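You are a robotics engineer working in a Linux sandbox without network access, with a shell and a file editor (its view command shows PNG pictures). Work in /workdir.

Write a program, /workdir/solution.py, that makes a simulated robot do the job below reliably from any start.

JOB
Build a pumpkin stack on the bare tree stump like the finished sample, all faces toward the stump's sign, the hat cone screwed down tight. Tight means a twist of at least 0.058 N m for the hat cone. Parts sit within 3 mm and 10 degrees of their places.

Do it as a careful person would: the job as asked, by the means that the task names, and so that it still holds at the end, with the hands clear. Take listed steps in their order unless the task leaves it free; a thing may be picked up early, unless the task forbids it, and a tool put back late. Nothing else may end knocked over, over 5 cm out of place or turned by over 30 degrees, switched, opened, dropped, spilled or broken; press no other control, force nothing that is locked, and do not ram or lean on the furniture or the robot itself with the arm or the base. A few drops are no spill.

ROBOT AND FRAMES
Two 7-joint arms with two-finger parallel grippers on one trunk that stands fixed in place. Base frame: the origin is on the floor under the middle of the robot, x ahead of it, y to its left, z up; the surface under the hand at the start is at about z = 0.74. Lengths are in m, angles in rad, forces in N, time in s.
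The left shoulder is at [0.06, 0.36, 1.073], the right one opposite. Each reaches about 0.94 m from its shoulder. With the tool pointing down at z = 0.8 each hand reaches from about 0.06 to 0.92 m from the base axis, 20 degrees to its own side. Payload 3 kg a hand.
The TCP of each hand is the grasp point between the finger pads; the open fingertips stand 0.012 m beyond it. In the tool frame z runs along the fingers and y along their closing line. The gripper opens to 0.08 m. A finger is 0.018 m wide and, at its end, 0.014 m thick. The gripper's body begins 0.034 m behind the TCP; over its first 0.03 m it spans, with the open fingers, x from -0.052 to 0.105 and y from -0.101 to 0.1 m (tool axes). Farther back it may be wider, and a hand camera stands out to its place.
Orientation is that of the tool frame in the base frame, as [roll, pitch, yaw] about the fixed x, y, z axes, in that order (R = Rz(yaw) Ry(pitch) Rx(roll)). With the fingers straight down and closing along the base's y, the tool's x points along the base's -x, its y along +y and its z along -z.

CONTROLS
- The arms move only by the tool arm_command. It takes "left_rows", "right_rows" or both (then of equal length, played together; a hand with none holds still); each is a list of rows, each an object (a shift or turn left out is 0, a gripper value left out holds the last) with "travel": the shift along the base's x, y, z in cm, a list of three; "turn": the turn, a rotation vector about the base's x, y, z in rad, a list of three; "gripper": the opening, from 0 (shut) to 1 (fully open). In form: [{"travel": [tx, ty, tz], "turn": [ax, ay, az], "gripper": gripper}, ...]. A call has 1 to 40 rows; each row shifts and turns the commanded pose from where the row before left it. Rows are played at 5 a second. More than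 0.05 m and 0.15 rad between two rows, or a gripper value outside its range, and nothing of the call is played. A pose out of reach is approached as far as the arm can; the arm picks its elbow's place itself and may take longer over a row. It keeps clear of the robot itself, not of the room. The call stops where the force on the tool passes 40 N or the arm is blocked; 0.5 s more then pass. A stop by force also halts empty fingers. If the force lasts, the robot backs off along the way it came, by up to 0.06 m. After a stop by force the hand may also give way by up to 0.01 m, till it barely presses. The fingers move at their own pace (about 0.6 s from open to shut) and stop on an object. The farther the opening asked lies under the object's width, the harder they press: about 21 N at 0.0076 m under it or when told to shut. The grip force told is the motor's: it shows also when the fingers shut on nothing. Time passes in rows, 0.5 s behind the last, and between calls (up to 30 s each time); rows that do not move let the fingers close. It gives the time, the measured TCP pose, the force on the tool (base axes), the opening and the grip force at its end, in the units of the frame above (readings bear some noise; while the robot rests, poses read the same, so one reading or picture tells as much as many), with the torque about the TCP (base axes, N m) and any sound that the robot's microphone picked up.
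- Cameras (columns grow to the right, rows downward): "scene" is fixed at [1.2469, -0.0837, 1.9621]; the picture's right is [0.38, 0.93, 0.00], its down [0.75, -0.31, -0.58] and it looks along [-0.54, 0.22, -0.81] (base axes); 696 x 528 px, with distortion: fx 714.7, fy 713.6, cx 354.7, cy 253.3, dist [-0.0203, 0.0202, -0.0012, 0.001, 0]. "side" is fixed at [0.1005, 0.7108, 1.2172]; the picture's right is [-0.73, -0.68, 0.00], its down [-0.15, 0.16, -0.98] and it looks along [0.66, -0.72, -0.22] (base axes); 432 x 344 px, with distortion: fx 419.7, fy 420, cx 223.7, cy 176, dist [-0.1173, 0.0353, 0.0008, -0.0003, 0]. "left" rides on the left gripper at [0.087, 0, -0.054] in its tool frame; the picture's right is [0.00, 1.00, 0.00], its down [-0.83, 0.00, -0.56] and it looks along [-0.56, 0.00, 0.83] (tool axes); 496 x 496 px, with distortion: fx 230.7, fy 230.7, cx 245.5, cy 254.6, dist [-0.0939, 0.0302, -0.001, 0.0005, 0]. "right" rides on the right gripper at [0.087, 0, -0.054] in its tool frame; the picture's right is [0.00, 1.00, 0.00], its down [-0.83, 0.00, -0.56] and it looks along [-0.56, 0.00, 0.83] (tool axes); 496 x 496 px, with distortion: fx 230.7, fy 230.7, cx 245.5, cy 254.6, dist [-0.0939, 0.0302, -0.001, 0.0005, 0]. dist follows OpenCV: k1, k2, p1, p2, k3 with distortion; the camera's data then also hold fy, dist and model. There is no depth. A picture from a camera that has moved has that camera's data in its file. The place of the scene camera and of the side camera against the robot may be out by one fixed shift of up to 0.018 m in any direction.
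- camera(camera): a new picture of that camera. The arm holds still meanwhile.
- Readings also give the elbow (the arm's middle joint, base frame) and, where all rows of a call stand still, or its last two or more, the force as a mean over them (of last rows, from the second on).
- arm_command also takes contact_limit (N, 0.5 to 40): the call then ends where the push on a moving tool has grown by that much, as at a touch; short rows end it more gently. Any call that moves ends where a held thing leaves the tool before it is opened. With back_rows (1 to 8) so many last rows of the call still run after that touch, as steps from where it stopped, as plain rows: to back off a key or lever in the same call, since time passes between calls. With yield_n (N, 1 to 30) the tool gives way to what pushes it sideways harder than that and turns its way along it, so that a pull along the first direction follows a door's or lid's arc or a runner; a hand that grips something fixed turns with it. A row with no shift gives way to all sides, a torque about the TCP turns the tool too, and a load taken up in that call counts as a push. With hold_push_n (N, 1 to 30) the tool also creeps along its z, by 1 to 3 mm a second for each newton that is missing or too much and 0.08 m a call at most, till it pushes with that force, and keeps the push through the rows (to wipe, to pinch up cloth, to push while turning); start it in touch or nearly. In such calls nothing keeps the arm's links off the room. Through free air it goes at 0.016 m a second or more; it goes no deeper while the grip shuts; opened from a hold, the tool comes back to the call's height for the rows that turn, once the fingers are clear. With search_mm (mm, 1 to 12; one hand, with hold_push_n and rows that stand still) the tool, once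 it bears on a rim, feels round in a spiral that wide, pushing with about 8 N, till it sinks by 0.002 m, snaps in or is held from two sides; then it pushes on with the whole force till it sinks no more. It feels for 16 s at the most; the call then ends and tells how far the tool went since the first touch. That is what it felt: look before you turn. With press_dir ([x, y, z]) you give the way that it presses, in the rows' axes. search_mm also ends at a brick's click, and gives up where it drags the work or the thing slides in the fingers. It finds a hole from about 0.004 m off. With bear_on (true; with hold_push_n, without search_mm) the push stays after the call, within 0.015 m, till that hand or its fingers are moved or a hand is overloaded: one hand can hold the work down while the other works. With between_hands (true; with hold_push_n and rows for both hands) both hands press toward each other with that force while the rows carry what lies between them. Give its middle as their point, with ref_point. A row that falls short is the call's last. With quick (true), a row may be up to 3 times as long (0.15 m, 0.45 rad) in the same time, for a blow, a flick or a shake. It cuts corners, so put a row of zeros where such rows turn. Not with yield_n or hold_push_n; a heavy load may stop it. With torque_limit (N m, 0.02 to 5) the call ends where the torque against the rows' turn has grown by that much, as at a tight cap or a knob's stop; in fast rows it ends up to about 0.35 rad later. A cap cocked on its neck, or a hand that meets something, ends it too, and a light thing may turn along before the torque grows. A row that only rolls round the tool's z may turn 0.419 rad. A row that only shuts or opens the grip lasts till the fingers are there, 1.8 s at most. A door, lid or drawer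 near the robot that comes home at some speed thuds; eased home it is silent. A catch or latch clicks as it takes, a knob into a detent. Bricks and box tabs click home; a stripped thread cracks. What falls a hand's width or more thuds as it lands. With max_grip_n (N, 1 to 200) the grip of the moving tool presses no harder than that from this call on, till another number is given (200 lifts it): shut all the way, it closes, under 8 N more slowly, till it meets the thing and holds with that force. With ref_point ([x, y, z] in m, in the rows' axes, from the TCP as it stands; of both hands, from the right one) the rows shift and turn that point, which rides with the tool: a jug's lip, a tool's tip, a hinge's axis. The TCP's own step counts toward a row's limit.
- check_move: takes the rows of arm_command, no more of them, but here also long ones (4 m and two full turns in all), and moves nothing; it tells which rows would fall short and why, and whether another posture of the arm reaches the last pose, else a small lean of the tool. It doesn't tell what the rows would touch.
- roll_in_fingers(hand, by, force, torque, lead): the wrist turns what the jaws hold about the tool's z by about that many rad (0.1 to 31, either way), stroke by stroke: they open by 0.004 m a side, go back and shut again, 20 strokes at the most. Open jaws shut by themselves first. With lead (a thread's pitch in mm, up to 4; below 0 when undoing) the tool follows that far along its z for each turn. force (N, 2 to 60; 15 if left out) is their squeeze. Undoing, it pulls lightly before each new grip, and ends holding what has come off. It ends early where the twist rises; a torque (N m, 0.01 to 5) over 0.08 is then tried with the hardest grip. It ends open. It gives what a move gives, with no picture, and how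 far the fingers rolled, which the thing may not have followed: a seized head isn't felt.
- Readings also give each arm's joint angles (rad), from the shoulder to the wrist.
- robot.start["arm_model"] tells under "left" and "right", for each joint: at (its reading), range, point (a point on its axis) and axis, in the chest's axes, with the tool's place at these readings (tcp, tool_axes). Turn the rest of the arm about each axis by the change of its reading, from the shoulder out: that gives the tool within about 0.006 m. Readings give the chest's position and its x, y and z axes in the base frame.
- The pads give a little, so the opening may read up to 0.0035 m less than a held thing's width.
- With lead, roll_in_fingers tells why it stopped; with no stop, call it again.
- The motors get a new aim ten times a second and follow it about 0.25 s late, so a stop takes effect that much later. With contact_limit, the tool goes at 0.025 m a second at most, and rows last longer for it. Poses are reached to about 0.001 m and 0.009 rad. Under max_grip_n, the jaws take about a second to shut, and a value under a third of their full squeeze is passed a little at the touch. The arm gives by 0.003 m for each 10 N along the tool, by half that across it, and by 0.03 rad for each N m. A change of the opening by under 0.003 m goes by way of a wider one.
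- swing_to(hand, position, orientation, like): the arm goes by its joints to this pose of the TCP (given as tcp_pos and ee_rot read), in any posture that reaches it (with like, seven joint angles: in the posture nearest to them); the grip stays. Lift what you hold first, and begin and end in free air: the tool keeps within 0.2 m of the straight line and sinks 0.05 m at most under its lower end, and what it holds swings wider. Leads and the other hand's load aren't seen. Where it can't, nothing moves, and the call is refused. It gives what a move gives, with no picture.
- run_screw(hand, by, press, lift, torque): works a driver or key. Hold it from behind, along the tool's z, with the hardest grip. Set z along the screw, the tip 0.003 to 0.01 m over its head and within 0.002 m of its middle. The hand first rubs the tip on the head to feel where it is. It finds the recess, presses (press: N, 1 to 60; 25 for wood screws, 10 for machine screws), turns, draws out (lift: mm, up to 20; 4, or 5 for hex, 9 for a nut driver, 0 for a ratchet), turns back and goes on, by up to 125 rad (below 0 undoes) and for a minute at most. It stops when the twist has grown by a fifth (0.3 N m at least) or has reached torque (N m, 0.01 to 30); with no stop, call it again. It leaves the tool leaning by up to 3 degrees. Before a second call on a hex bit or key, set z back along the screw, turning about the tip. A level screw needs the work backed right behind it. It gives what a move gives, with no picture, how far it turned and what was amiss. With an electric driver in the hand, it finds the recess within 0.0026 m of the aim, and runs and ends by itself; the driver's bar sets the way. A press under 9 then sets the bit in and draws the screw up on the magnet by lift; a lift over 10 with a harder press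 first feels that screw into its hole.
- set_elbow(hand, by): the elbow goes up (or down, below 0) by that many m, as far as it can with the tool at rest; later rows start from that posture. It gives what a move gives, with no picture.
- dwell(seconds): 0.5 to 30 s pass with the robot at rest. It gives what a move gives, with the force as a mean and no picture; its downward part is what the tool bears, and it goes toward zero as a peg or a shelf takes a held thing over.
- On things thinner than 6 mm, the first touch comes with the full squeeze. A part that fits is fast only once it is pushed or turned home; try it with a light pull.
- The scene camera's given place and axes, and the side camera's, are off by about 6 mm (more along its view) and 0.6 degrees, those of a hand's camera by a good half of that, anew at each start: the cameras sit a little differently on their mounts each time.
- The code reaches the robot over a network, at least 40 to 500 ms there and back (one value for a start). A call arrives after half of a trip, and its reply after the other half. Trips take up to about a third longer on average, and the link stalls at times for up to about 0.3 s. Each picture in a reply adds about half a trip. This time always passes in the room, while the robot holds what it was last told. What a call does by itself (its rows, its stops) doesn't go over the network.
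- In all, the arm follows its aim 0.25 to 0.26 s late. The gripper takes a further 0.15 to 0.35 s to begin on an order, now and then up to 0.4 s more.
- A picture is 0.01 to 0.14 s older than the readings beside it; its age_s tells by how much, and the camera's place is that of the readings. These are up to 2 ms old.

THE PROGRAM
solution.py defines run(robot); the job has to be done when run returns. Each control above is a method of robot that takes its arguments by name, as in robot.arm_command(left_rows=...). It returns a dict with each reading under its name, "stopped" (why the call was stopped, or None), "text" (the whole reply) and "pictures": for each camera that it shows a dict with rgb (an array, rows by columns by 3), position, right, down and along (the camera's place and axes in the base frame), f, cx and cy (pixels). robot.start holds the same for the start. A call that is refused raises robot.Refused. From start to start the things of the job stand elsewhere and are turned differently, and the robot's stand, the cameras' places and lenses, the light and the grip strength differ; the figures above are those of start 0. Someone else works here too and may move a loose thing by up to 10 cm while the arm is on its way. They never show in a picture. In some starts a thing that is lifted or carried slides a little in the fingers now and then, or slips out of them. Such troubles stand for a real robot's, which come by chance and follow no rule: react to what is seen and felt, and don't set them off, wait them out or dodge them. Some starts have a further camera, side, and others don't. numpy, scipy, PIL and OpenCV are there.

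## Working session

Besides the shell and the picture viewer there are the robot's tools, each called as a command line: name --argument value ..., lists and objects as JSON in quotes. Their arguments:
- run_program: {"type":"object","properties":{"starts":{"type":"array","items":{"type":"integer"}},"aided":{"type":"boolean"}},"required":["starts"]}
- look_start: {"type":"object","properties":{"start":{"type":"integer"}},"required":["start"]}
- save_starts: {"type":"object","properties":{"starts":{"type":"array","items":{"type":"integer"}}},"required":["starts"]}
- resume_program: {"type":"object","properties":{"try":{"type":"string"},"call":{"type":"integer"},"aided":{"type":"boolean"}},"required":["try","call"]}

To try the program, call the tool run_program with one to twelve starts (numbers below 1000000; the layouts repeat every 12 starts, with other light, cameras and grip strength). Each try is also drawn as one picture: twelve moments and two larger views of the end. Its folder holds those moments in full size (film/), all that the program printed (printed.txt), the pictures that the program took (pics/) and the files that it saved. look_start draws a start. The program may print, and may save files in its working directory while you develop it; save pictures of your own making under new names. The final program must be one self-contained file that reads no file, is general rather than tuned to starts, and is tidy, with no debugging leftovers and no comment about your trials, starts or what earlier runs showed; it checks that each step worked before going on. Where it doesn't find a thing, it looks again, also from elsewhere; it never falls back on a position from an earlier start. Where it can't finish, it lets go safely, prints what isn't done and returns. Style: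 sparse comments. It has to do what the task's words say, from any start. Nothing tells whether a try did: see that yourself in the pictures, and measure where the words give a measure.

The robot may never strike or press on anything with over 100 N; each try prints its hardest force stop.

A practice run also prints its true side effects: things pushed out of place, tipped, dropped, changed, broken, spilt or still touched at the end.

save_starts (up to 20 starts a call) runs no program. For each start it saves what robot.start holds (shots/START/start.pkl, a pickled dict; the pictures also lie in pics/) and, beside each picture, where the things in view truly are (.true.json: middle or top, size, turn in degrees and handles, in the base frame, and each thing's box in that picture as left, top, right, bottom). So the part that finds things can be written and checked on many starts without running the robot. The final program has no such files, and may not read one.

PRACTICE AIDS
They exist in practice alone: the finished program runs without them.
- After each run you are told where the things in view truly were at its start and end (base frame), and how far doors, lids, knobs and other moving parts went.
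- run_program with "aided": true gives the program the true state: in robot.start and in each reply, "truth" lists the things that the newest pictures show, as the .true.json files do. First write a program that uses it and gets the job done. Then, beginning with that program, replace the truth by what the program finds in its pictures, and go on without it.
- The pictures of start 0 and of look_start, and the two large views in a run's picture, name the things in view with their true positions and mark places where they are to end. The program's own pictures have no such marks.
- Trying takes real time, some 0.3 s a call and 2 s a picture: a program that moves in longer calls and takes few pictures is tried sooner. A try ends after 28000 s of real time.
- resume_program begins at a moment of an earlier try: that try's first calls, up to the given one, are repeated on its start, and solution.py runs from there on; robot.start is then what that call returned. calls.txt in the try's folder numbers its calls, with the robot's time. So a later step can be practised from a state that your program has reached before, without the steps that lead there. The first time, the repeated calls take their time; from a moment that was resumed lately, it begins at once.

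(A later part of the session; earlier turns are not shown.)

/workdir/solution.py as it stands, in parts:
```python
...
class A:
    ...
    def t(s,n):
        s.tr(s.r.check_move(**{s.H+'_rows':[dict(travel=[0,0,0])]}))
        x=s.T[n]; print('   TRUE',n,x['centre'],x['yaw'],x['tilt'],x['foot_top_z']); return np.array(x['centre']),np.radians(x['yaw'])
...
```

```bash
cd /workdir; cat > dev/motion.py <<'E'
import numpy as np
import cv2
from scipy.spatial.transform import Rotation as Rot

UP = np.array([0.0, 0.0, 1.0])
TAU = 2 * np.pi


def wrap(angle, period=TAU):
    return (angle + period / 2) % period - period / 2


def unit(v):
    return v / (np.linalg.norm(v, axis=-1, keepdims=True) + 1e-12)


def dot(a, b):
    return (a * b).sum(-1)


def heading(angle):
    return np.stack([np.cos(angle), np.sin(angle), np.zeros_like(angle)], -1)


def bearing(v):
    return np.arctan2(v[..., 1], v[..., 0])


def tool_axes(pose):
    out, lean = heading(pose[..., 3]), pose[..., 4:5]
    x = out * np.cos(lean) + UP * np.sin(lean)
    z = out * np.sin(lean) - UP * np.cos(lean)
    return np.stack([x, np.cross(z, x), z], -1)


class Arm:
    def __init__(self, robot, side):
        self.robot, self.side, self.state = robot, side, robot.start
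        model = robot.start["arm_model"][side]
        points, axes = np.array(model["point"]), np.array(model["axis"])
        self.shoulder = points[0] + robot.start["chest position"]
        self.mirror = np.sign(axes[0, 2])
        self.limits = np.array(model["range"])
        upper, fore = points[3] - points[0], points[4] - points[3]
        self.upper, self.fore = np.linalg.norm(upper), np.linalg.norm(fore)
        self.upper_kink = np.arccos(abs(unit(upper) @ axes[2]))
        self.fore_kink = np.arccos(abs(unit(fore) @ axes[4]))
        self.crank = np.linalg.norm(points[6] - points[5])
        self.hand = np.linalg.norm(model["tcp"] - points[6])
        self.sync()

    def read(self, name):
        return np.array(self.state[f"{self.side}_{name}"])

    def frame(self):
        return self.read("tcp_pos"), Rot.from_euler("xyz", self.read("ee_rot")).as_matrix()

    def unwind(self, pose):
        pose = np.array(pose, float)
        middle = bearing(pose[..., :3] - self.shoulder) + np.pi - self.mirror * self.limits[6].mean()
        pose[..., 3] = middle + wrap(pose[..., 3] - middle)
        return pose

    def sync(self):
        at, self.axes = self.frame()
        side = bearing(self.axes[:, 1]) + np.pi / 2
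        self.pose = self.unwind([*at, side, np.arctan2(self.axes[2, 0], -self.axes[2, 2])])

    def posture(self, pose):
        axes = tool_axes(pose)
        z = axes[..., 2]
        flange = pose[..., :3] - self.hand * z - self.shoulder
        forearm = unit(flange)
        for _ in range(8):
            crank = unit(forearm - dot(forearm, z)[..., None] * z)
            wrist = flange - self.crank * crank
            span = np.linalg.norm(wrist, axis=-1)
            rise = np.arcsin(wrist[..., 2] / span)
            gap = self.upper**2 - self.fore**2
            lift = np.arccos(np.clip((span**2 + gap) / (2 * span * self.upper), -1, 1)) + self.upper_kink
            dip = np.arccos(np.clip((span**2 - gap) / (2 * span * self.fore), -1, 1)) + self.fore_kink
            out = heading(bearing(wrist))
            forearm = out * np.cos(rise - dip)[..., None] + UP * np.sin(rise - dip)[..., None]
        elbow_axis, wrist_axis = np.cross(UP, out), unit(np.cross(forearm, z))
        roll = np.arctan2(dot(np.cross(elbow_axis, wrist_axis), forearm), dot(elbow_axis, wrist_axis))
        spin = np.arctan2(dot(crank, axes[..., 1]), -dot(crank, axes[..., 0]))
        level = bearing(pose[..., :3] - self.shoulder) + np.pi - pose[..., 3]
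        spin = level + wrap(spin - level)
        m = self.mirror
        joints = np.stack([m * bearing(wrist), np.pi / 2 - rise - lift, 0 * span, lift + dip, m * roll,
                           np.arccos(dot(forearm, z)), m * spin], -1)
        return joints, self.upper + self.fore - span

    def reaches(self, pose, spare=0.008):
        joints, slack = self.posture(pose)
        inside = (joints > self.limits[:, 0] + 0.15) & (joints < self.limits[:, 1] - 0.15)
        return inside.all(-1) & (slack > spare) & (joints[..., 5] > 0.3)

    def drawn_in(self, pose):
        pose = np.array(pose, float)
        for _ in range(4):
            short = np.maximum(0.014 - self.posture(pose)[1], 0)
            pose[..., :3] -= heading(bearing(pose[..., :3] - self.shoulder)) * short[..., None]
        return pose

    def play(self, rows, **options):
        self.state = self.robot.arm_command(**{f"{self.side}_rows": rows}, **options)
        if self.state["stopped"] or "hold_push_n" in options:
            self.sync()
        return not self.state["stopped"]

    def move(self, *goals, step=0.035, **options):
        rows = []
        for goal in goals:
            start, way = self.pose, np.array(goal, float) - self.pose
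            count = int(max(np.linalg.norm(way[:3]) / step, np.linalg.norm(way[3:]) / 0.145)) + 1
            for k in range(count):
                self.pose = start + way * (k + 1) / count
                axes = tool_axes(self.pose)
                turn = Rot.from_matrix(axes @ self.axes.T).as_rotvec()
                self.axes = axes
                rows.append({"travel": list(way[:3] / count * 100), "turn": list(turn)})
        rows.append({"travel": [0, 0, 0]})
        return all(self.play(rows[k:k + 40], **options) for k in range(0, len(rows), 40))
E
cat dev/motion.py > solution.py; cat >> solution.py <<'E'
import pickle
def run(robot):
    T={t['name']:t for t in robot.start['truth']}
    st=np.array(T['bare tree stump']['centre'])
    arms=sorted([Arm(robot,'left'),Arm(robot,'right')],key=lambda a:np.linalg.norm(a.shoulder-st))
    a,b=arms; log=[('start',robot.start,robot.start)]
    b.move(b.unwind([0.36,b.shoulder[1]*1.1,1.25,np.pi,0]))
    def pic(tag,cam=None):
        r=robot.camera(camera=cam or a.side); log.append((tag,r,a.state)); T.update({t['name']:t for t in r['truth']})
        print(tag,np.round(a.pose,3),np.round((a.frame()[0]-a.pose[:3])*1e3,1),np.round(a.posture(a.pose)[0],2),np.round(a.read('joint angles'),2),a.state['stopped'])
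    names=['large pumpkin head','middle pumpkin head','small pumpkin head','hat brim','hat cone']
    c=np.mean([T[n]['centre'] for n in names[:3] if n in T]+[st],0)
    be=bearing(c-a.shoulder)
    a.move(a.drawn_in(a.unwind([c[0],c[1],1.2,be+np.pi,0.2]))); pic('over')
    a.move(a.drawn_in(a.unwind([*(c-0.08*heading(be))[:2],1.16,be+np.pi,-0.15]))); pic('over')
    a.move(a.drawn_in(a.unwind([c[0],c[1],1.16,be+np.pi-a.mirror*1.3,0.3]))); pic('over')
    st=np.array(T['bare tree stump']['centre']); be=bearing(st-a.shoulder)
    for d in (-1.6,0,1.6,3.1):
        a.move(a.drawn_in(a.unwind([st[0],st[1],1.10,be+np.pi+a.mirror*d,0]))); pic('stump')
    for k,n in enumerate(names):
        p=np.array(T[n]['centre']); be=bearing(p-a.shoulder)
        obs=[np.array(T[m]['centre']) for m in ('bare tree stump','finished sample stack') if m in T]
        best=None
        for d in np.linspace(-1.6,3.2,17):
            P=a.drawn_in(a.unwind([p[0],p[1],1.11,be+np.pi+a.mirror*d,0])); R=tool_axes(P)
            cl=0.05
            for o in obs:
                q=(o-P[:3])@R
                for lo,hi in (((-.055,-.105),(.05,.105)),((0,-.025),(.11,.025))):
                    cl=min(cl,np.linalg.norm(np.maximum(0,np.maximum(lo-q[:2],q[:2]-hi))))
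            if 'finished sample stack' in T:
                s=T['finished sample stack']; nrm=heading(np.radians(s['yaw']+90))
                for cx,cy in ((-.055,-.105),(-.055,.105),(.05,.105),(.05,-.105),(.11,0)):
                    cl=min(cl,0.075-(P[:3]+R@[cx,cy,0]-s['centre'])@nrm)
            sc=cl-0.002*abs(P[3]-a.pose[3])
            if best is None or sc>best[0]: best=(sc,cl,P)
        _,cl,P=best
        a.move(P); pic(n+' high')
        if cl>0.012 and np.allclose(T['bare tree stump']['centre'],obs[0],atol=0.003):
            a.move(P-[0,0,0.15,0,0]); pic(n+' low'); a.move(P)
    pickle.dump(log,open('log.pkl','wb'))
E
```

```text
(no output)
```

run_program --starts '[0,1,2,3,4,5,6,7,8,9,10,11]' --aided true

```text
start 0: the program ran to its end; ended at 64 s after 40 calls; force stops 0; side effects: none; picture: runs/006_start0/film.png
truly, at the start (base frame, m): bare tree stump middle [0.744, 0.213, 0.959], turned -123.0 degrees; large pumpkin head middle [0.902, 0.217, 0.9], turned -137.0 degrees; middle pumpkin head middle [0.673, 0.132, 0.897], turned 96.0 degrees; small pumpkin head middle [0.65, 0.343, 0.894], turned -156.0 degrees; hat brim middle [0.589, 0.278, 0.887], turned -142.0 degrees; hat cone middle [0.822, 0.123, 0.905], turned 122.0 degrees; notebook middle [0.449, 0.59, 0.886], turned 135.0 degrees; folded green t-shirt middle [0.863, -0.258, 0.77], turned -134.0 degrees
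truly, at the end (base frame, m): bare tree stump middle [0.744, 0.213, 0.959], turned -123.0 degrees; large pumpkin head middle [0.902, 0.217, 0.9], turned -137.0 degrees; middle pumpkin head middle [0.673, 0.132, 0.897], turned 96.0 degrees; small pumpkin head middle [0.65, 0.343, 0.894], turned -156.0 degrees; hat brim middle [0.623, 0.208, 0.887], turned -153.0 degrees; hat cone middle [0.822, 0.123, 0.905], turned 122.0 degrees; finished sample stack middle [0.799, 0.41, 0.979], turned -45.0 degrees; top white drawer tower drawer middle [0.761, 0.266, 0.729], slid to 0.0 (shut 0.0, open 0.304)
truly, parts that move: top white drawer tower drawer slides from 0 (shut) to 304 (open) mm: 0 at the start, 0 to 0 on the way, 0 at the end; top drawer slides from 0 (shut) to 304 (open) mm: 0 at the start, 0 to 0 on the way, 0 at the end
  2.948 -0.15 ] [-15.3   5.2  -0.5] [ 0.19  0.05  0.    2.11  0.    0.83 -0.  ] [0.08 0.02 0.11 1.86 0.   1.11 0.  ] None
over [0.742 0.226 1.16  4.248 0.3  ] [-15.8   5.1  -1. ] [0.17 0.33 0.   1.64 0.3  1.27 1.17] [0.08 0.48 0.04 1.17 0.26 1.59 1.23] None
stump [0.744 0.213 1.1   4.53  0.   ] [-15.7   4.7  -0.1] [ 0.21  0.38  0.    1.76 -0.    1.    1.6 ] [ 0.25  0.41 -0.04  1.43  0.01  1.3   1.6 ] None
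stump [0.744 0.213 1.1   2.93  0.   ] [-15.8   4.5  -0.2] [ 0.21  0.38  0.    1.76 -0.    1.   -0.  ] [ 0.09  0.41  0.15  1.44 -0.06  1.29  0.04] None
stump [0.744 0.213 1.1   1.33  0.   ] [-16.4   5.6  -0.2] [ 0.21  0.38  0.    1.76 -0.    1.   -1.6 ] [-0.07  0.44  0.36  1.42 -0.14  1.31 -1.51] None
stump [ 0.744  0.213  1.1   -0.17   0.   ] [-15.4   5.7   0.3] [ 0.21  0.38  0.    1.76 -0.    1.   -3.1 ] [-0.25  0.49  0.61  1.4  -0.28  1.35 -2.94] None
large pumpkin head high [0.879 0.221 1.11  0.373 0.   ] [-68.1   1.   -3.4] [ 0.17  0.9   0.    0.86 -0.    1.37 -2.6 ] [ 0.06  1.01  0.44  0.44 -0.37  1.74 -2.72] None
large pumpkin head low [0.879 0.221 0.96  0.373 0.   ] [-70.1  -2.1  -2.6] [ 0.17  1.03  0.    1.02 -0.    1.09 -2.6 ] [-0.09  0.87  0.45  1.11 -0.36  1.24 -2.63] None
middle pumpkin head high [0.673 0.132 1.11  3.785 0.   ] [-70.6   2.8  -3.1] [ 0.36  0.23  0.    1.95 -0.    0.96  1.  ] [ 0.35  0.09  0.05  1.87 -0.01  1.18  0.84] None
middle pumpkin head low [0.673 0.132 0.96  3.785 0.   ] [-70.    2.   -3.9] [0.36 0.47 0.   2.02 0.   0.65 1.  ] [ 0.35  0.25  0.05  2.06 -0.02  0.82  0.86] None
small pumpkin head high [0.65  0.343 1.11  3.813 0.   ] [-71.8   1.3  -2.7] [ 0.03  0.05  0.    2.19 -0.    0.9   0.7 ] [ 0.16 -0.12 -0.12  2.12 -0.01  1.14  0.51] None
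small pumpkin head low [0.65  0.343 0.96  3.813 0.   ] [-68.8   1.2  -4.5] [ 0.03  0.33  0.    2.26 -0.    0.55  0.7 ] [ 0.15  0.08 -0.12  2.3   0.02  0.76  0.49] None
hat brim high [0.589 0.278 1.11  3.688 0.   ] [-68.5   2.2  -4.2] [ 0.15 -0.1   0.    2.37 -0.    0.87  0.7 ] [ 0.25 -0.27 -0.07  2.28 -0.03  1.13  0.54] None
hat brim low [0.589 0.278 0.96  3.688 0.   ] [-66.6   4.6  -0.5] [ 0.15  0.22  0.    2.45 -0.    0.47  0.7 ] [ 0.24 -0.07 -0.08  2.47 -0.01  0.74  0.52] None
hat cone high [0.822 0.123 1.11  2.94  0.   ] [-70.3   1.3  -5. ] [0.3  0.71 0.   1.19 0.   1.24 0.1 ] [ 0.3   0.61  0.04  1.1  -0.02  1.42 -0.06] None
hat cone low [0.822 0.123 0.96  2.94  0.   ] [-70.6   0.2  -3.4] [ 0.3   0.88  0.    1.29 -0.    0.97  0.1 ] [ 0.3   0.68  0.04  1.37 -0.03  1.08 -0.06] None

start 1: the program ran to its end; ended at 59 s after 40 calls; force stops 0; side effects: none; picture: runs/006_start1/film.png
truly, at the start (base frame, m): bare tree stump middle [0.737, 0.268, 0.959], turned -47.0 degrees; large pumpkin head middle [0.658, 0.344, 0.9], turned -113.0 degrees; middle pumpkin head middle [0.783, 0.113, 0.897], turned 137.0 degrees; small pumpkin head middle [0.729, 0.057, 0.894], turned -132.0 degrees; hat brim middle [0.633, 0.191, 0.887], turned -12.0 degrees; hat cone middle [0.884, 0.297, 0.905], turned -84.0 degrees; notebook middle [0.449, 0.59, 0.886], turned 135.0 degrees
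truly, at the end (base frame, m): bare tree stump middle [0.737, 0.268, 0.959], turned -47.0 degrees; large pumpkin head middle [0.658, 0.344, 0.9], turned -113.0 degrees; middle pumpkin head middle [0.783, 0.113, 0.897], turned 137.0 degrees; small pumpkin head middle [0.729, 0.057, 0.894], turned -132.0 degrees; hat brim middle [0.633, 0.191, 0.887], turned -12.0 degrees; hat cone middle [0.908, 0.352, 0.905], turned -85.0 degrees; finished sample stack middle [0.799, 0.41, 0.979], turned -45.0 degrees; top white drawer tower drawer middle [0.761, 0.266, 0.729], slid to 0.0 (shut 0.0, open 0.304)
truly, parts that move: top white drawer tower drawer slides from 0 (shut) to 304 (open) mm: 0 at the start, 0 to 0 on the way, 0 at the end; top drawer slides from 0 (shut) to 304 (open) mm: 0 at the start, 0 to 0 on the way, 0 at the end; second white drawer tower drawer slides from 0 (shut) to 304 (open) mm: 0 at the start, 0 to 0 on the way, 0 at the end
ne
over [ 0.649  0.215  1.16   2.9   -0.15 ] [-12.8   3.7   1. ] [ 0.24  0.03  0.    2.14 -0.    0.82 -0.  ] [0.11 0.   0.13 1.87 0.   1.11 0.  ] None
over [0.727 0.196 1.16  4.2   0.3  ] [-9.1  5.7 -1. ] [0.22 0.3  0.   1.68 0.3  1.26 1.17] [0.11 0.48 0.06 1.18 0.25 1.58 1.22] None
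stump [0.737 0.268 1.1   4.607 0.   ] [-9.7  3.7 -2.3] [0.13 0.33 0.   1.83 0.   0.98 1.6 ] [ 0.19  0.38 -0.07  1.48  0.02  1.28  1.59] None
stump [0.737 0.268 1.1   3.007 0.   ] [-9.   5.2 -1.2] [ 0.13  0.33  0.    1.83  0.    0.98 -0.  ] [ 0.03  0.38  0.12  1.48 -0.05  1.28  0.03] None
stump [0.737 0.268 1.1   1.407 0.   ] [-8.2  5.5 -0.7] [ 0.13  0.33  0.    1.83  0.    0.98 -1.6 ] [-0.12  0.4   0.31  1.47 -0.12  1.29 -1.53] None
stump [ 0.737  0.268  1.1   -0.093  0.   ] [-8.3  6.  -0.8] [ 0.13  0.33  0.    1.83  0.    0.98 -3.1 ] [-0.27  0.43  0.5   1.46 -0.21  1.31 -2.98] None
large pumpkin head high [0.658 0.344 1.11  2.015 0.   ] [-9.7  6.7 -2.3] [ 0.03  0.08  0.    2.16 -0.    0.91 -1.1 ] [-0.24  0.1   0.27  1.86 -0.02  1.18 -1.09] None
large pumpkin head low [0.658 0.344 0.96  2.015 0.   ] [-8.1  6.8 -3.1] [ 0.03  0.35  0.    2.23 -0.    0.56 -1.1 ] [-0.22  0.26  0.25  2.04 -0.08  0.84 -1.05] None
middle pumpkin head high [0.783 0.113 1.11  2.013 0.   ] [-7.2  5.4 -2.2] [ 0.33  0.58  0.    1.42 -0.    1.15 -0.8 ] [ 0.18  0.8   0.31  0.8  -0.22  1.56 -0.73] None
middle pumpkin head low [0.783 0.113 0.96  2.013 0.   ] [-8.   8.4 -1.4] [ 0.33  0.77  0.    1.5  -0.    0.87 -0.8 ] [ 0.1   0.8   0.34  1.2  -0.26  1.18 -0.68] None
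small pumpkin head high [0.729 0.057 1.11  1.917 0.   ] [-7.8  8.2  0.7] [ 0.42  0.47  0.    1.58  0.    1.09 -0.8 ] [ 0.17  0.61  0.39  1.12 -0.22  1.44 -0.7 ] None
small pumpkin head low [0.729 0.057 0.96  1.917 0.   ] [-7.3  5.2 -1.7] [ 0.42  0.68  0.    1.66 -0.    0.8  -0.8 ] [ 0.16  0.69  0.36  1.39 -0.26  1.1  -0.66] None
hat brim high [0.633 0.191 1.11  3.255 0.   ] [-8.7  6.   0.9] [ 0.29  0.07  0.    2.16 -0.    0.91  0.4 ] [ 0.08  0.09  0.21  1.85 -0.02  1.2   0.42] None
hat brim low [0.633 0.191 0.96  3.255 0.   ] [-11.7   4.2  -2.8] [ 0.29  0.35  0.    2.23 -0.    0.56  0.4 ] [ 0.1   0.25  0.2   2.06 -0.07  0.84  0.46] None
hat cone high [0.884 0.297 1.11  4.066 0.   ] [-63.1 -20.3   1. ] [ 0.08  0.87  0.    0.92 -0.    1.35  1.  ] [ 0.09  0.99  0.07  0.43 -0.06  1.72  0.86] None
hat cone low [0.884 0.297 0.96  4.066 0.   ] [-65.4 -18.5  -3.6] [ 0.08  1.01  0.    1.06 -0.    1.07  1.  ] [ 0.08  0.82  0.05  1.13 -0.04  1.19  0.87] None

start 2: the program ran to its end; ended at 53 s after 40 calls; force stops 0; side effects: none; picture: runs/006_start2/film.png
truly, at the start (base frame, m): bare tree stump middle [0.481, -0.368, 0.959], turned -122.0 degrees; large pumpkin head middle [0.592, -0.214, 0.9], turned 106.0 degrees; middle pumpkin head middle [0.464, -0.477, 0.897], turned -179.0 degrees; small pumpkin head middle [0.659, -0.393, 0.894], turned 174.0 degrees; hat brim middle [0.467, -0.215, 0.887], turned 146.0 degrees; hat cone middle [0.552, -0.475, 0.905], turned -179.0 degrees; notebook middle [0.585, 0.1, 0.886], turned 90.0 degrees; finished sample stack middle [0.705, -0.275, 0.979], turned -90.0 degrees
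truly, at the end (base frame, m): bare tree stump middle [0.481, -0.368, 0.959], turned -122.0 degrees; large pumpkin head middle [0.592, -0.214, 0.9], turned 106.0 degrees; middle pumpkin head middle [0.464, -0.477, 0.897], turned -179.0 degrees; small pumpkin head middle [0.659, -0.393, 0.894], turned 174.0 degrees; hat brim middle [0.467, -0.215, 0.887], turned 146.0 degrees; hat cone middle [0.604, -0.499, 0.905], turned 178.0 degrees; finished sample stack middle [0.705, -0.275, 0.979], turned -90.0 degrees; top white drawer tower drawer middle [0.577, -0.35, 0.729], slid to 0.0 (shut 0.0, open 0.304)
truly, parts that move: top white drawer tower drawer slides from 0 (shut) to 304 (open) mm: 0 at the start, 0 to 0 on the way, 0 at the end; top drawer slides from 0 (shut) to 304 (open) mm: 0 at the start, 0 to 0 on the way, 0 at the end
  0.    2.75 -0.    0.84  0.  ] [-0.2  -0.58  0.16  2.42  0.11  1.14 -0.09] None
over [ 0.549 -0.363  1.16   1.835  0.3  ] [ 0.7 -0.5  0.1] [-0.03 -0.29  0.    2.4   0.32  1.14  1.13] [-0.4  -0.17  0.26  2.02  0.33  1.42  1.09] None
stump [ 0.481 -0.368  1.1    1.523  0.   ] [-0.2 -0.3 -0.7] [-0.02 -0.44  0.    2.74 -0.    0.84  1.6 ] [-0.47 -0.44  0.4   2.42  0.18  1.14  1.44] None
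stump [ 0.481 -0.368  1.1    3.123  0.   ] [-0.6  0.1  0.4] [-0.02 -0.44  0.    2.74 -0.    0.84  0.  ] [-0.18 -0.41  0.15  2.42  0.07  1.14 -0.06] None
stump [ 0.481 -0.368  1.1    4.723  0.   ] [-0.2  0.3  0.1] [-0.02 -0.44  0.    2.74 -0.    0.84 -1.6 ] [ 0.09 -0.41 -0.09  2.42 -0.04  1.13 -1.57] None
stump [ 0.481 -0.368  1.1    6.223  0.   ] [0.6 0.4 1. ] [-0.02 -0.44  0.    2.74 -0.    0.84 -3.1 ] [ 0.31 -0.42 -0.3   2.41 -0.13  1.14 -2.98] None
large pumpkin head high [ 0.592 -0.214  1.11   5.109  0.   ] [-0.7  1.4  0.4] [ 0.27 -0.05  0.    2.32  0.    0.87 -1.7 ] [ 0.33 -0.02 -0.06  1.99  0.    1.17 -1.7 ] None
large pumpkin head low [ 0.592 -0.214  0.96   5.109  0.   ] [ 1.1 -1.4  0.4] [ 0.27  0.25  0.    2.4   0.    0.5  -1.7 ] [ 0.32  0.15 -0.05  2.18  0.01  0.81 -1.71] None
middle pumpkin head high [ 0.464 -0.477  1.11   4.86   0.   ] [0.6 1.4 2.9] [-0.28 -0.46  0.    2.72  0.    0.87 -2.  ] [ 0.06 -0.44 -0.3   2.39 -0.14  1.18 -1.88] None
middle pumpkin head low [ 0.464 -0.477  0.96   4.86   0.   ] [-1.1  0.3  0.5] [-0.28 -0.03  0.    2.82  0.    0.35 -2.  ] [ 0.07 -0.22 -0.36  2.62 -0.12  0.74 -1.91] None
small pumpkin head high [ 0.659 -0.393  1.11   3.587  0.   ] [0.4 1.2 1.6] [-0.06  0.08  0.    2.15  0.    0.91 -0.5 ] [ 0.08  0.14 -0.14  1.79  0.02  1.22 -0.51] None
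small pumpkin head low [ 0.659 -0.393  0.96   3.587  0.   ] [ 1.3  0.9 -0.4] [-0.06  0.35  0.    2.23  0.    0.56 -0.5 ] [ 0.07  0.29 -0.13  1.99  0.05  0.87 -0.53] None
hat brim high [ 0.467 -0.215  1.11   3.984  0.   ] [0.3 0.2 0.8] [ 0.34 -0.42  0.    2.69  0.    0.87 -0.5 ] [ 0.26 -0.38  0.07  2.36  0.03  1.16 -0.52] None
hat brim low [ 0.467 -0.215  0.96   3.984  0.   ] [ 1.4 -0.5  0.7] [ 0.34 -0.01  0.    2.79  0.    0.36 -0.5 ] [ 0.26 -0.17  0.08  2.58  0.02  0.74 -0.51] None
hat cone high [ 0.552 -0.475  1.11   4.912  0.   ] [ 2.5 -2.7  0.8] [-0.23 -0.19  0.    2.47  0.    0.86 -2.  ] [ 0.18 -0.16 -0.39  2.13 -0.06  1.16 -1.96] None
hat cone low [ 0.552 -0.475  0.96   4.912  0.   ] [-0.8  0.4 -0.2] [-0.23  0.15  0.    2.55  0.    0.44 -2.  ] [ 0.17  0.03 -0.39  2.35  0.01  0.76 -2.01] None

start 3: the program ran to its end; ended at 55 s after 40 calls; force stops 0; side effects: none; picture: runs/006_start3/film.png
truly, at the start (base frame, m): bare tree stump middle [0.565, -0.363, 0.959], turned -82.0 degrees; large pumpkin head middle [0.572, -0.22, 0.9], turned -88.0 degrees; middle pumpkin head middle [0.652, -0.257, 0.897], turned 139.0 degrees; small pumpkin head middle [0.466, -0.392, 0.894], turned -125.0 degrees; hat brim middle [0.556, -0.477, 0.887], turned -175.0 degrees; hat cone middle [0.7, -0.415, 0.905], turned -19.0 degrees; notebook middle [0.635, 0.1, 0.886], turned 90.0 degrees; finished sample stack middle [0.755, -0.275, 0.979], turned -90.0 degrees
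truly, at the end (base frame, m): bare tree stump middle [0.565, -0.363, 0.959], turned -82.0 degrees; large pumpkin head middle [0.572, -0.22, 0.9], turned -88.0 degrees; middle pumpkin head middle [0.652, -0.257, 0.897], turned 139.0 degrees; small pumpkin head middle [0.466, -0.392, 0.894], turned -125.0 degrees; hat brim middle [0.556, -0.477, 0.887], turned -175.0 degrees; hat cone middle [0.7, -0.415, 0.905], turned -19.0 degrees; finished sample stack middle [0.755, -0.275, 0.979], turned -90.0 degrees; top white drawer tower drawer middle [0.627, -0.35, 0.729], slid to 0.0 (shut 0.0, open 0.304)
truly, parts that move: top white drawer tower drawer slides from 0 (shut) to 304 (open) mm: 0 at the start, 0 to 0 on the way, 0 at the end; top drawer slides from 0 (shut) to 304 (open) mm: 0 at the start, 0 to 0 on the way, 0 at the end
 ] [ 0.9 -1.   1.1] [ 0.1  -0.53  0.    2.7  -0.    0.82  0.  ] [-0.1  -0.52  0.17  2.38  0.1   1.12 -0.08] None
over [ 0.564 -0.308  1.16   1.944  0.3  ] [0.9 0.7 0.7] [ 0.08 -0.23  0.    2.34  0.32  1.14  1.13] [-0.27 -0.11  0.26  1.96  0.31  1.42  1.11] None
stump [ 0.565 -0.363  1.1    1.536  0.   ] [ 1.2 -0.2  0.9] [-0.01 -0.17  0.    2.48  0.    0.83  1.6 ] [-0.32 -0.15  0.3   2.16  0.05  1.13  1.56] None
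stump [ 0.565 -0.363  1.1    3.136  0.   ] [1.  0.7 0.1] [-0.01 -0.17  0.    2.48  0.    0.83  0.  ] [-0.2  -0.15  0.19  2.16  0.04  1.13 -0.02] None
stump [ 0.565 -0.363  1.1    4.736  0.   ] [1.1 1.5 0.4] [-0.01 -0.17  0.    2.48  0.    0.83 -1.6 ] [-0.09 -0.14  0.08  2.16  0.02  1.13 -1.61] None
stump [ 0.565 -0.363  1.1    6.236  0.   ] [0.8 0.3 0.4] [-0.01 -0.17  0.    2.48  0.    0.83 -3.1 ] [ 0.01 -0.15 -0.02  2.16 -0.    1.13 -3.1 ] None
large pumpkin head high [ 0.572 -0.22   1.11   5.409  0.   ] [ 0.5  1.3 -1.7] [ 0.27 -0.11  0.    2.39  0.    0.87 -2.  ] [ 0.1  -0.07  0.17  2.06  0.02  1.16 -2.01] None
large pumpkin head low [ 0.572 -0.22   0.96   5.409  0.   ] [ 0.5  0.9 -1. ] [ 0.27  0.21  0.    2.47  0.    0.47 -2.  ] [ 0.1   0.1   0.17  2.26 -0.02  0.79 -1.98] None
middle pumpkin head high [ 0.652 -0.257  1.11   3.214  0.   ] [0.6 0.2 0.7] [0.17 0.08 0.   2.15 0.   0.91 0.1 ] [ 0.08  0.14  0.09  1.79 -0.01  1.21  0.11] None
middle pumpkin head low [ 0.652 -0.257  0.96   3.214  0.   ] [1.  2.1 0.3] [0.17 0.36 0.   2.22 0.   0.56 0.1 ] [ 0.01  0.29  0.17  1.99 -0.06  0.87  0.14] None
small pumpkin head high [ 0.466 -0.392  1.11   3.263  0.   ] [ 0.3 -0.6  1.1] [-0.08 -0.5   0.    2.76  0.    0.89 -0.2 ] [-0.1  -0.46  0.02  2.44  0.01  1.17 -0.21] None
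small pumpkin head low [ 0.466 -0.392  0.96   3.263  0.   ] [-0.8 -0.3  0.6] [-0.08 -0.07  0.    2.86  0.    0.34 -0.2 ] [-0.09 -0.25  0.01  2.66  0.    0.73 -0.2 ] None
hat brim high [ 0.556 -0.477  1.11   4.31   0.   ] [2.  0.5 0. ] [-0.23 -0.17  0.    2.46 -0.    0.86 -1.4 ] [-0.01 -0.14 -0.22  2.12 -0.03  1.16 -1.38] None
hat brim low [ 0.556 -0.477  0.96   4.31   0.   ] [1.5 0.5 1.7] [-0.23  0.16  0.    2.54  0.    0.44 -1.4 ] [-0.01  0.04 -0.22  2.32  0.02  0.78 -1.41] None
hat cone high [ 0.7   -0.415  1.11   3.556  0.   ] [1.1 0.1 0.9] [-0.09  0.2   0.    1.99  0.    0.95 -0.5 ] [ 0.05  0.28 -0.16  1.6   0.04  1.27 -0.53] None
hat cone low [ 0.7   -0.415  0.96   3.556  0.   ] [1.  0.6 1.6] [-0.09  0.45  0.    2.06  0.    0.63 -0.5 ] [ 0.04  0.4  -0.14  1.81  0.07  0.94 -0.54] None

start 4: the program ran to its end; ended at 56 s after 40 calls; force stops 0; side effects: none; picture: runs/006_start4/film.png
truly, at the start (base frame, m): bare tree stump middle [0.638, 0.159, 0.959], turned -128.0 degrees; large pumpkin head middle [0.636, 0.362, 0.9], turned -135.0 degrees; middle pumpkin head middle [0.734, 0.044, 0.897], turned 38.0 degrees; small pumpkin head middle [0.83, 0.145, 0.894], turned -35.0 degrees; hat brim middle [0.716, 0.258, 0.887], turned -142.0 degrees; hat cone middle [0.903, 0.235, 0.905], turned 37.0 degrees; finished sample stack middle [0.764, 0.375, 0.979], turned -45.0 degrees; notebook middle [0.414, 0.555, 0.886], turned 135.0 degrees
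truly, at the end (base frame, m): bare tree stump middle [0.638, 0.159, 0.959], turned -128.0 degrees; large pumpkin head middle [0.636, 0.362, 0.9], turned -135.0 degrees; middle pumpkin head middle [0.734, 0.044, 0.897], turned 38.0 degrees; small pumpkin head middle [0.83, 0.145, 0.894], turned -35.0 degrees; hat brim middle [0.716, 0.258, 0.887], turned -142.0 degrees; hat cone middle [0.903, 0.235, 0.905], turned 37.0 degrees; finished sample stack middle [0.764, 0.375, 0.979], turned -45.0 degrees; top white drawer tower drawer middle [0.726, 0.231, 0.729], slid to 0.0 (shut 0.0, open 0.304)
truly, parts that move: top white drawer tower drawer slides from 0 (shut) to 304 (open) mm: 0 at the start, 0 to 0 on the way, 0 at the end; top drawer slides from 0 (shut) to 304 (open) mm: 0 at the start, 0 to 0 on the way, 0 at the end
] None
over [ 0.632  0.199  1.16   2.868 -0.15 ] [ 1.1  1.1 -0.8] [ 0.27 -0.01  0.    2.19 -0.    0.81 -0.  ] [ 0.09  0.01  0.18  1.86 -0.    1.12 -0.  ] None
over [0.71  0.178 1.16  4.168 0.3  ] [ 0.6 -0.9  1.1] [0.25 0.26 0.   1.73 0.3  1.25 1.17] [0.12 0.48 0.11 1.18 0.24 1.59 1.23] None
stump [0.638 0.159 1.1   4.407 0.   ] [-0.6 -2.   1.9] [ 0.33  0.13  0.    2.12 -0.    0.89  1.6 ] [ 0.27  0.18  0.08  1.76 -0.01  1.2   1.61] None
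stump [0.638 0.159 1.1   2.807 0.   ] [ 0.5 -0.7  0.4] [ 0.33  0.13  0.    2.12 -0.    0.89 -0.  ] [ 0.17  0.18  0.18  1.77 -0.03  1.2   0.02] None
stump [0.638 0.159 1.1   1.207 0.   ] [ 0.9 -0.2  0.9] [ 0.33  0.13  0.    2.12 -0.    0.89 -1.6 ] [ 0.07  0.18  0.29  1.76 -0.05  1.2  -1.57] None
stump [ 0.638  0.159  1.1   -0.293  0.   ] [ 0.6 -0.2  0.9] [ 0.33  0.13  0.    2.12 -0.    0.89 -3.1 ] [-0.03  0.19  0.4   1.76 -0.08  1.21 -3.04] None
large pumpkin head high [0.636 0.362 1.11  2.645 0.   ] [ 0.  -0.5 -0.5] [-0.    0.01  0.    2.24  0.    0.89 -0.5 ] [-0.11  0.06  0.11  1.9  -0.01  1.18 -0.49] None
large pumpkin head low [0.636 0.362 0.96  2.645 0.   ] [-0.6 -0.2  1.9] [-0.    0.3   0.    2.31  0.    0.53 -0.5 ] [-0.1   0.21  0.1   2.09 -0.03  0.83 -0.48] None
middle pumpkin head high [0.734 0.044 1.11  2.803 0.   ] [0.5 0.9 2. ] [0.44 0.51 0.   1.53 0.   1.1  0.1 ] [ 0.29  0.73  0.28  0.91 -0.19  1.53  0.17] None
middle pumpkin head low [0.734 0.044 0.96  2.803 0.   ] [-0.6  0.8 -1.4] [0.44 0.71 0.   1.61 0.   0.82 0.1 ] [ 0.26  0.75  0.26  1.27 -0.2   1.14  0.2 ] None
small pumpkin head high [0.83  0.145 1.11  2.669 0.   ] [-55.8 -58.8   0.1] [ 0.27  0.72  0.    1.18 -0.    1.24 -0.2 ] [ 0.3   0.98  0.22  0.45 -0.19  1.72  0.01] None
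small pumpkin head low [0.83  0.145 0.96  2.669 0.   ] [-56.9 -58.2   0.7] [ 0.27  0.89  0.    1.28  0.    0.97 -0.2 ] [ 0.24  0.83  0.2   1.12 -0.16  1.21  0.04] None
hat brim high [0.716 0.258 1.11  4.587 0.   ] [-55.7 -59.1   0.6] [ 0.15  0.26  0.    1.91 -0.    0.98  1.6 ] [ 0.39  0.2  -0.13  1.71  0.02  1.23  1.77] None
hat brim low [0.716 0.258 0.96  4.587 0.   ] [-55.3 -58.5   0.9] [ 0.15  0.5   0.    1.98 -0.    0.67  1.6 ] [ 0.38  0.34 -0.12  1.91  0.05  0.89  1.76] None
hat cone high [0.882 0.238 1.11  3.994 0.   ] [-76.4 -56.8  -2. ] [0.15 0.9  0.   0.86 0.   1.37 1.  ] [ 0.25  0.98 -0.05  0.46  0.04  1.7   1.23] None
hat cone low [0.882 0.238 0.96  3.994 0.   ] [-79.6 -56.2  -0.2] [ 0.15  1.03  0.    1.02 -0.    1.09  1.  ] [ 0.25  0.82 -0.03  1.13  0.02  1.2   1.23] None

start 5: the program ran to its end; ended at 53 s after 40 calls; force stops 0; side effects: none; picture: runs/006_start5/film.png
truly, at the start (base frame, m): bare tree stump middle [0.541, -0.318, 0.959], turned -81.0 degrees; large pumpkin head middle [0.577, -0.169, 0.9], turned -65.0 degrees; middle pumpkin head middle [0.45, -0.433, 0.897], turned -32.0 degrees; small pumpkin head middle [0.451, -0.171, 0.894], turned 180.0 degrees; hat brim middle [0.57, -0.428, 0.887], turned -72.0 degrees; hat cone middle [0.443, -0.231, 0.905], turned -36.0 degrees; notebook middle [0.585, 0.15, 0.886], turned 90.0 degrees
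truly, at the end (base frame, m): bare tree stump middle [0.613, -0.319, 0.959], turned -83.0 degrees; large pumpkin head middle [0.577, -0.169, 0.9], turned -65.0 degrees; middle pumpkin head middle [0.45, -0.433, 0.897], turned -32.0 degrees; small pumpkin head middle [0.451, -0.171, 0.894], turned 180.0 degrees; hat brim middle [0.57, -0.428, 0.887], turned -72.0 degrees; hat cone middle [0.443, -0.231, 0.905], turned -36.0 degrees; finished sample stack middle [0.705, -0.225, 0.979], turned -90.0 degrees; top white drawer tower drawer middle [0.577, -0.3, 0.729], slid to 0.0 (shut 0.0, open 0.304)
truly, parts that move: top white drawer tower drawer slides from 0 (shut) to 304 (open) mm: 0 at the start, 0 to 0 on the way, 0 at the end; top drawer slides from 0 (shut) to 304 (open) mm: 0 at the start, 0 to 0 on the way, 0 at the end
  0.    0.89  0.  ] [ 0.03 -0.7   0.13  2.51  0.1   1.18 -0.09] None
over [ 0.505 -0.273  1.16   2.035  0.3  ] [-0.7 -1.8  0.2] [ 0.17 -0.4   0.    2.5   0.32  1.15  1.13] [-0.21 -0.28  0.25  2.13  0.35  1.43  1.06] None
stump [ 0.541 -0.318  1.1    1.629  0.   ] [-1.1 -2.5  0.6] [ 0.09 -0.24  0.    2.55 -0.    0.83  1.6 ] [-0.3  -0.24  0.36  2.24  0.09  1.13  1.52] None
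stump [ 0.541 -0.318  1.1    3.229  0.   ] [ 0.5 -0.5 -0.2] [ 0.09 -0.24  0.    2.55 -0.    0.83  0.  ] [-0.13 -0.22  0.2   2.23  0.05  1.13 -0.04] None
stump [ 0.541 -0.318  1.1    4.829  0.   ] [ 0.6 -0.3 -1. ] [ 0.09 -0.24  0.    2.55 -0.    0.83 -1.6 ] [ 0.03 -0.21  0.06  2.23  0.01  1.12 -1.61] None
stump [ 0.541 -0.318  1.1    6.329  0.   ] [ 0.5 -0.1  0.8] [ 0.09 -0.24  0.    2.55 -0.    0.83 -3.1 ] [ 0.17 -0.22 -0.08  2.24 -0.02  1.12 -3.08] None
large pumpkin head high [ 0.577 -0.169  1.11   6.395  0.   ] [ 0.4 -1.5 -2.3] [ 0.35 -0.06  0.    2.32  0.    0.87 -2.9 ] [ 0.29 -0.02  0.06  1.99 -0.    1.16 -2.9 ] None
large pumpkin head low [ 0.577 -0.169  0.96   6.395  0.   ] [-0.2 -0.4 -1. ] [ 0.35  0.25  0.    2.4   0.    0.49 -2.9 ] [ 0.29  0.15  0.07  2.19 -0.02  0.8  -2.88] None
middle pumpkin head high [ 0.45  -0.433  1.11   6.156  0.   ] [-1.9 -1.6  1.4] [-0.19 -0.54  0.    2.79  0.    0.89 -3.2 ] [ 0.   -0.51 -0.17  2.46 -0.09  1.18 -3.13] None
middle pumpkin head low [ 0.45  -0.433  0.96   6.156  0.   ] [ 2.   0.1 -0.8] [-0.19 -0.09  0.    2.9   0.    0.34 -3.2 ] [ 0.03 -0.28 -0.22  2.69 -0.09  0.73 -3.14] None
small pumpkin head high [ 0.451 -0.171  1.11   6.192  0.   ] [ 2.8 -1.1  0.4] [ 0.45 -0.41  0.    2.69  0.    0.87 -2.6 ] [ 0.24 -0.38  0.19  2.36  0.07  1.15 -2.67] None
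small pumpkin head low [ 0.451 -0.171  0.96   6.192  0.   ] [-0.2  0.4  0.5] [ 0.45 -0.    0.    2.78  0.    0.37 -2.6 ] [ 0.25 -0.17  0.2   2.58  0.05  0.73 -2.63] None
hat brim high [ 0.57  -0.428  1.11   4.709  0.   ] [-1.3  0.2 -1.8] [-0.13 -0.16  0.    2.44  0.    0.86 -1.7 ] [-0.15 -0.13  0.02  2.12  0.    1.15 -1.7 ] None
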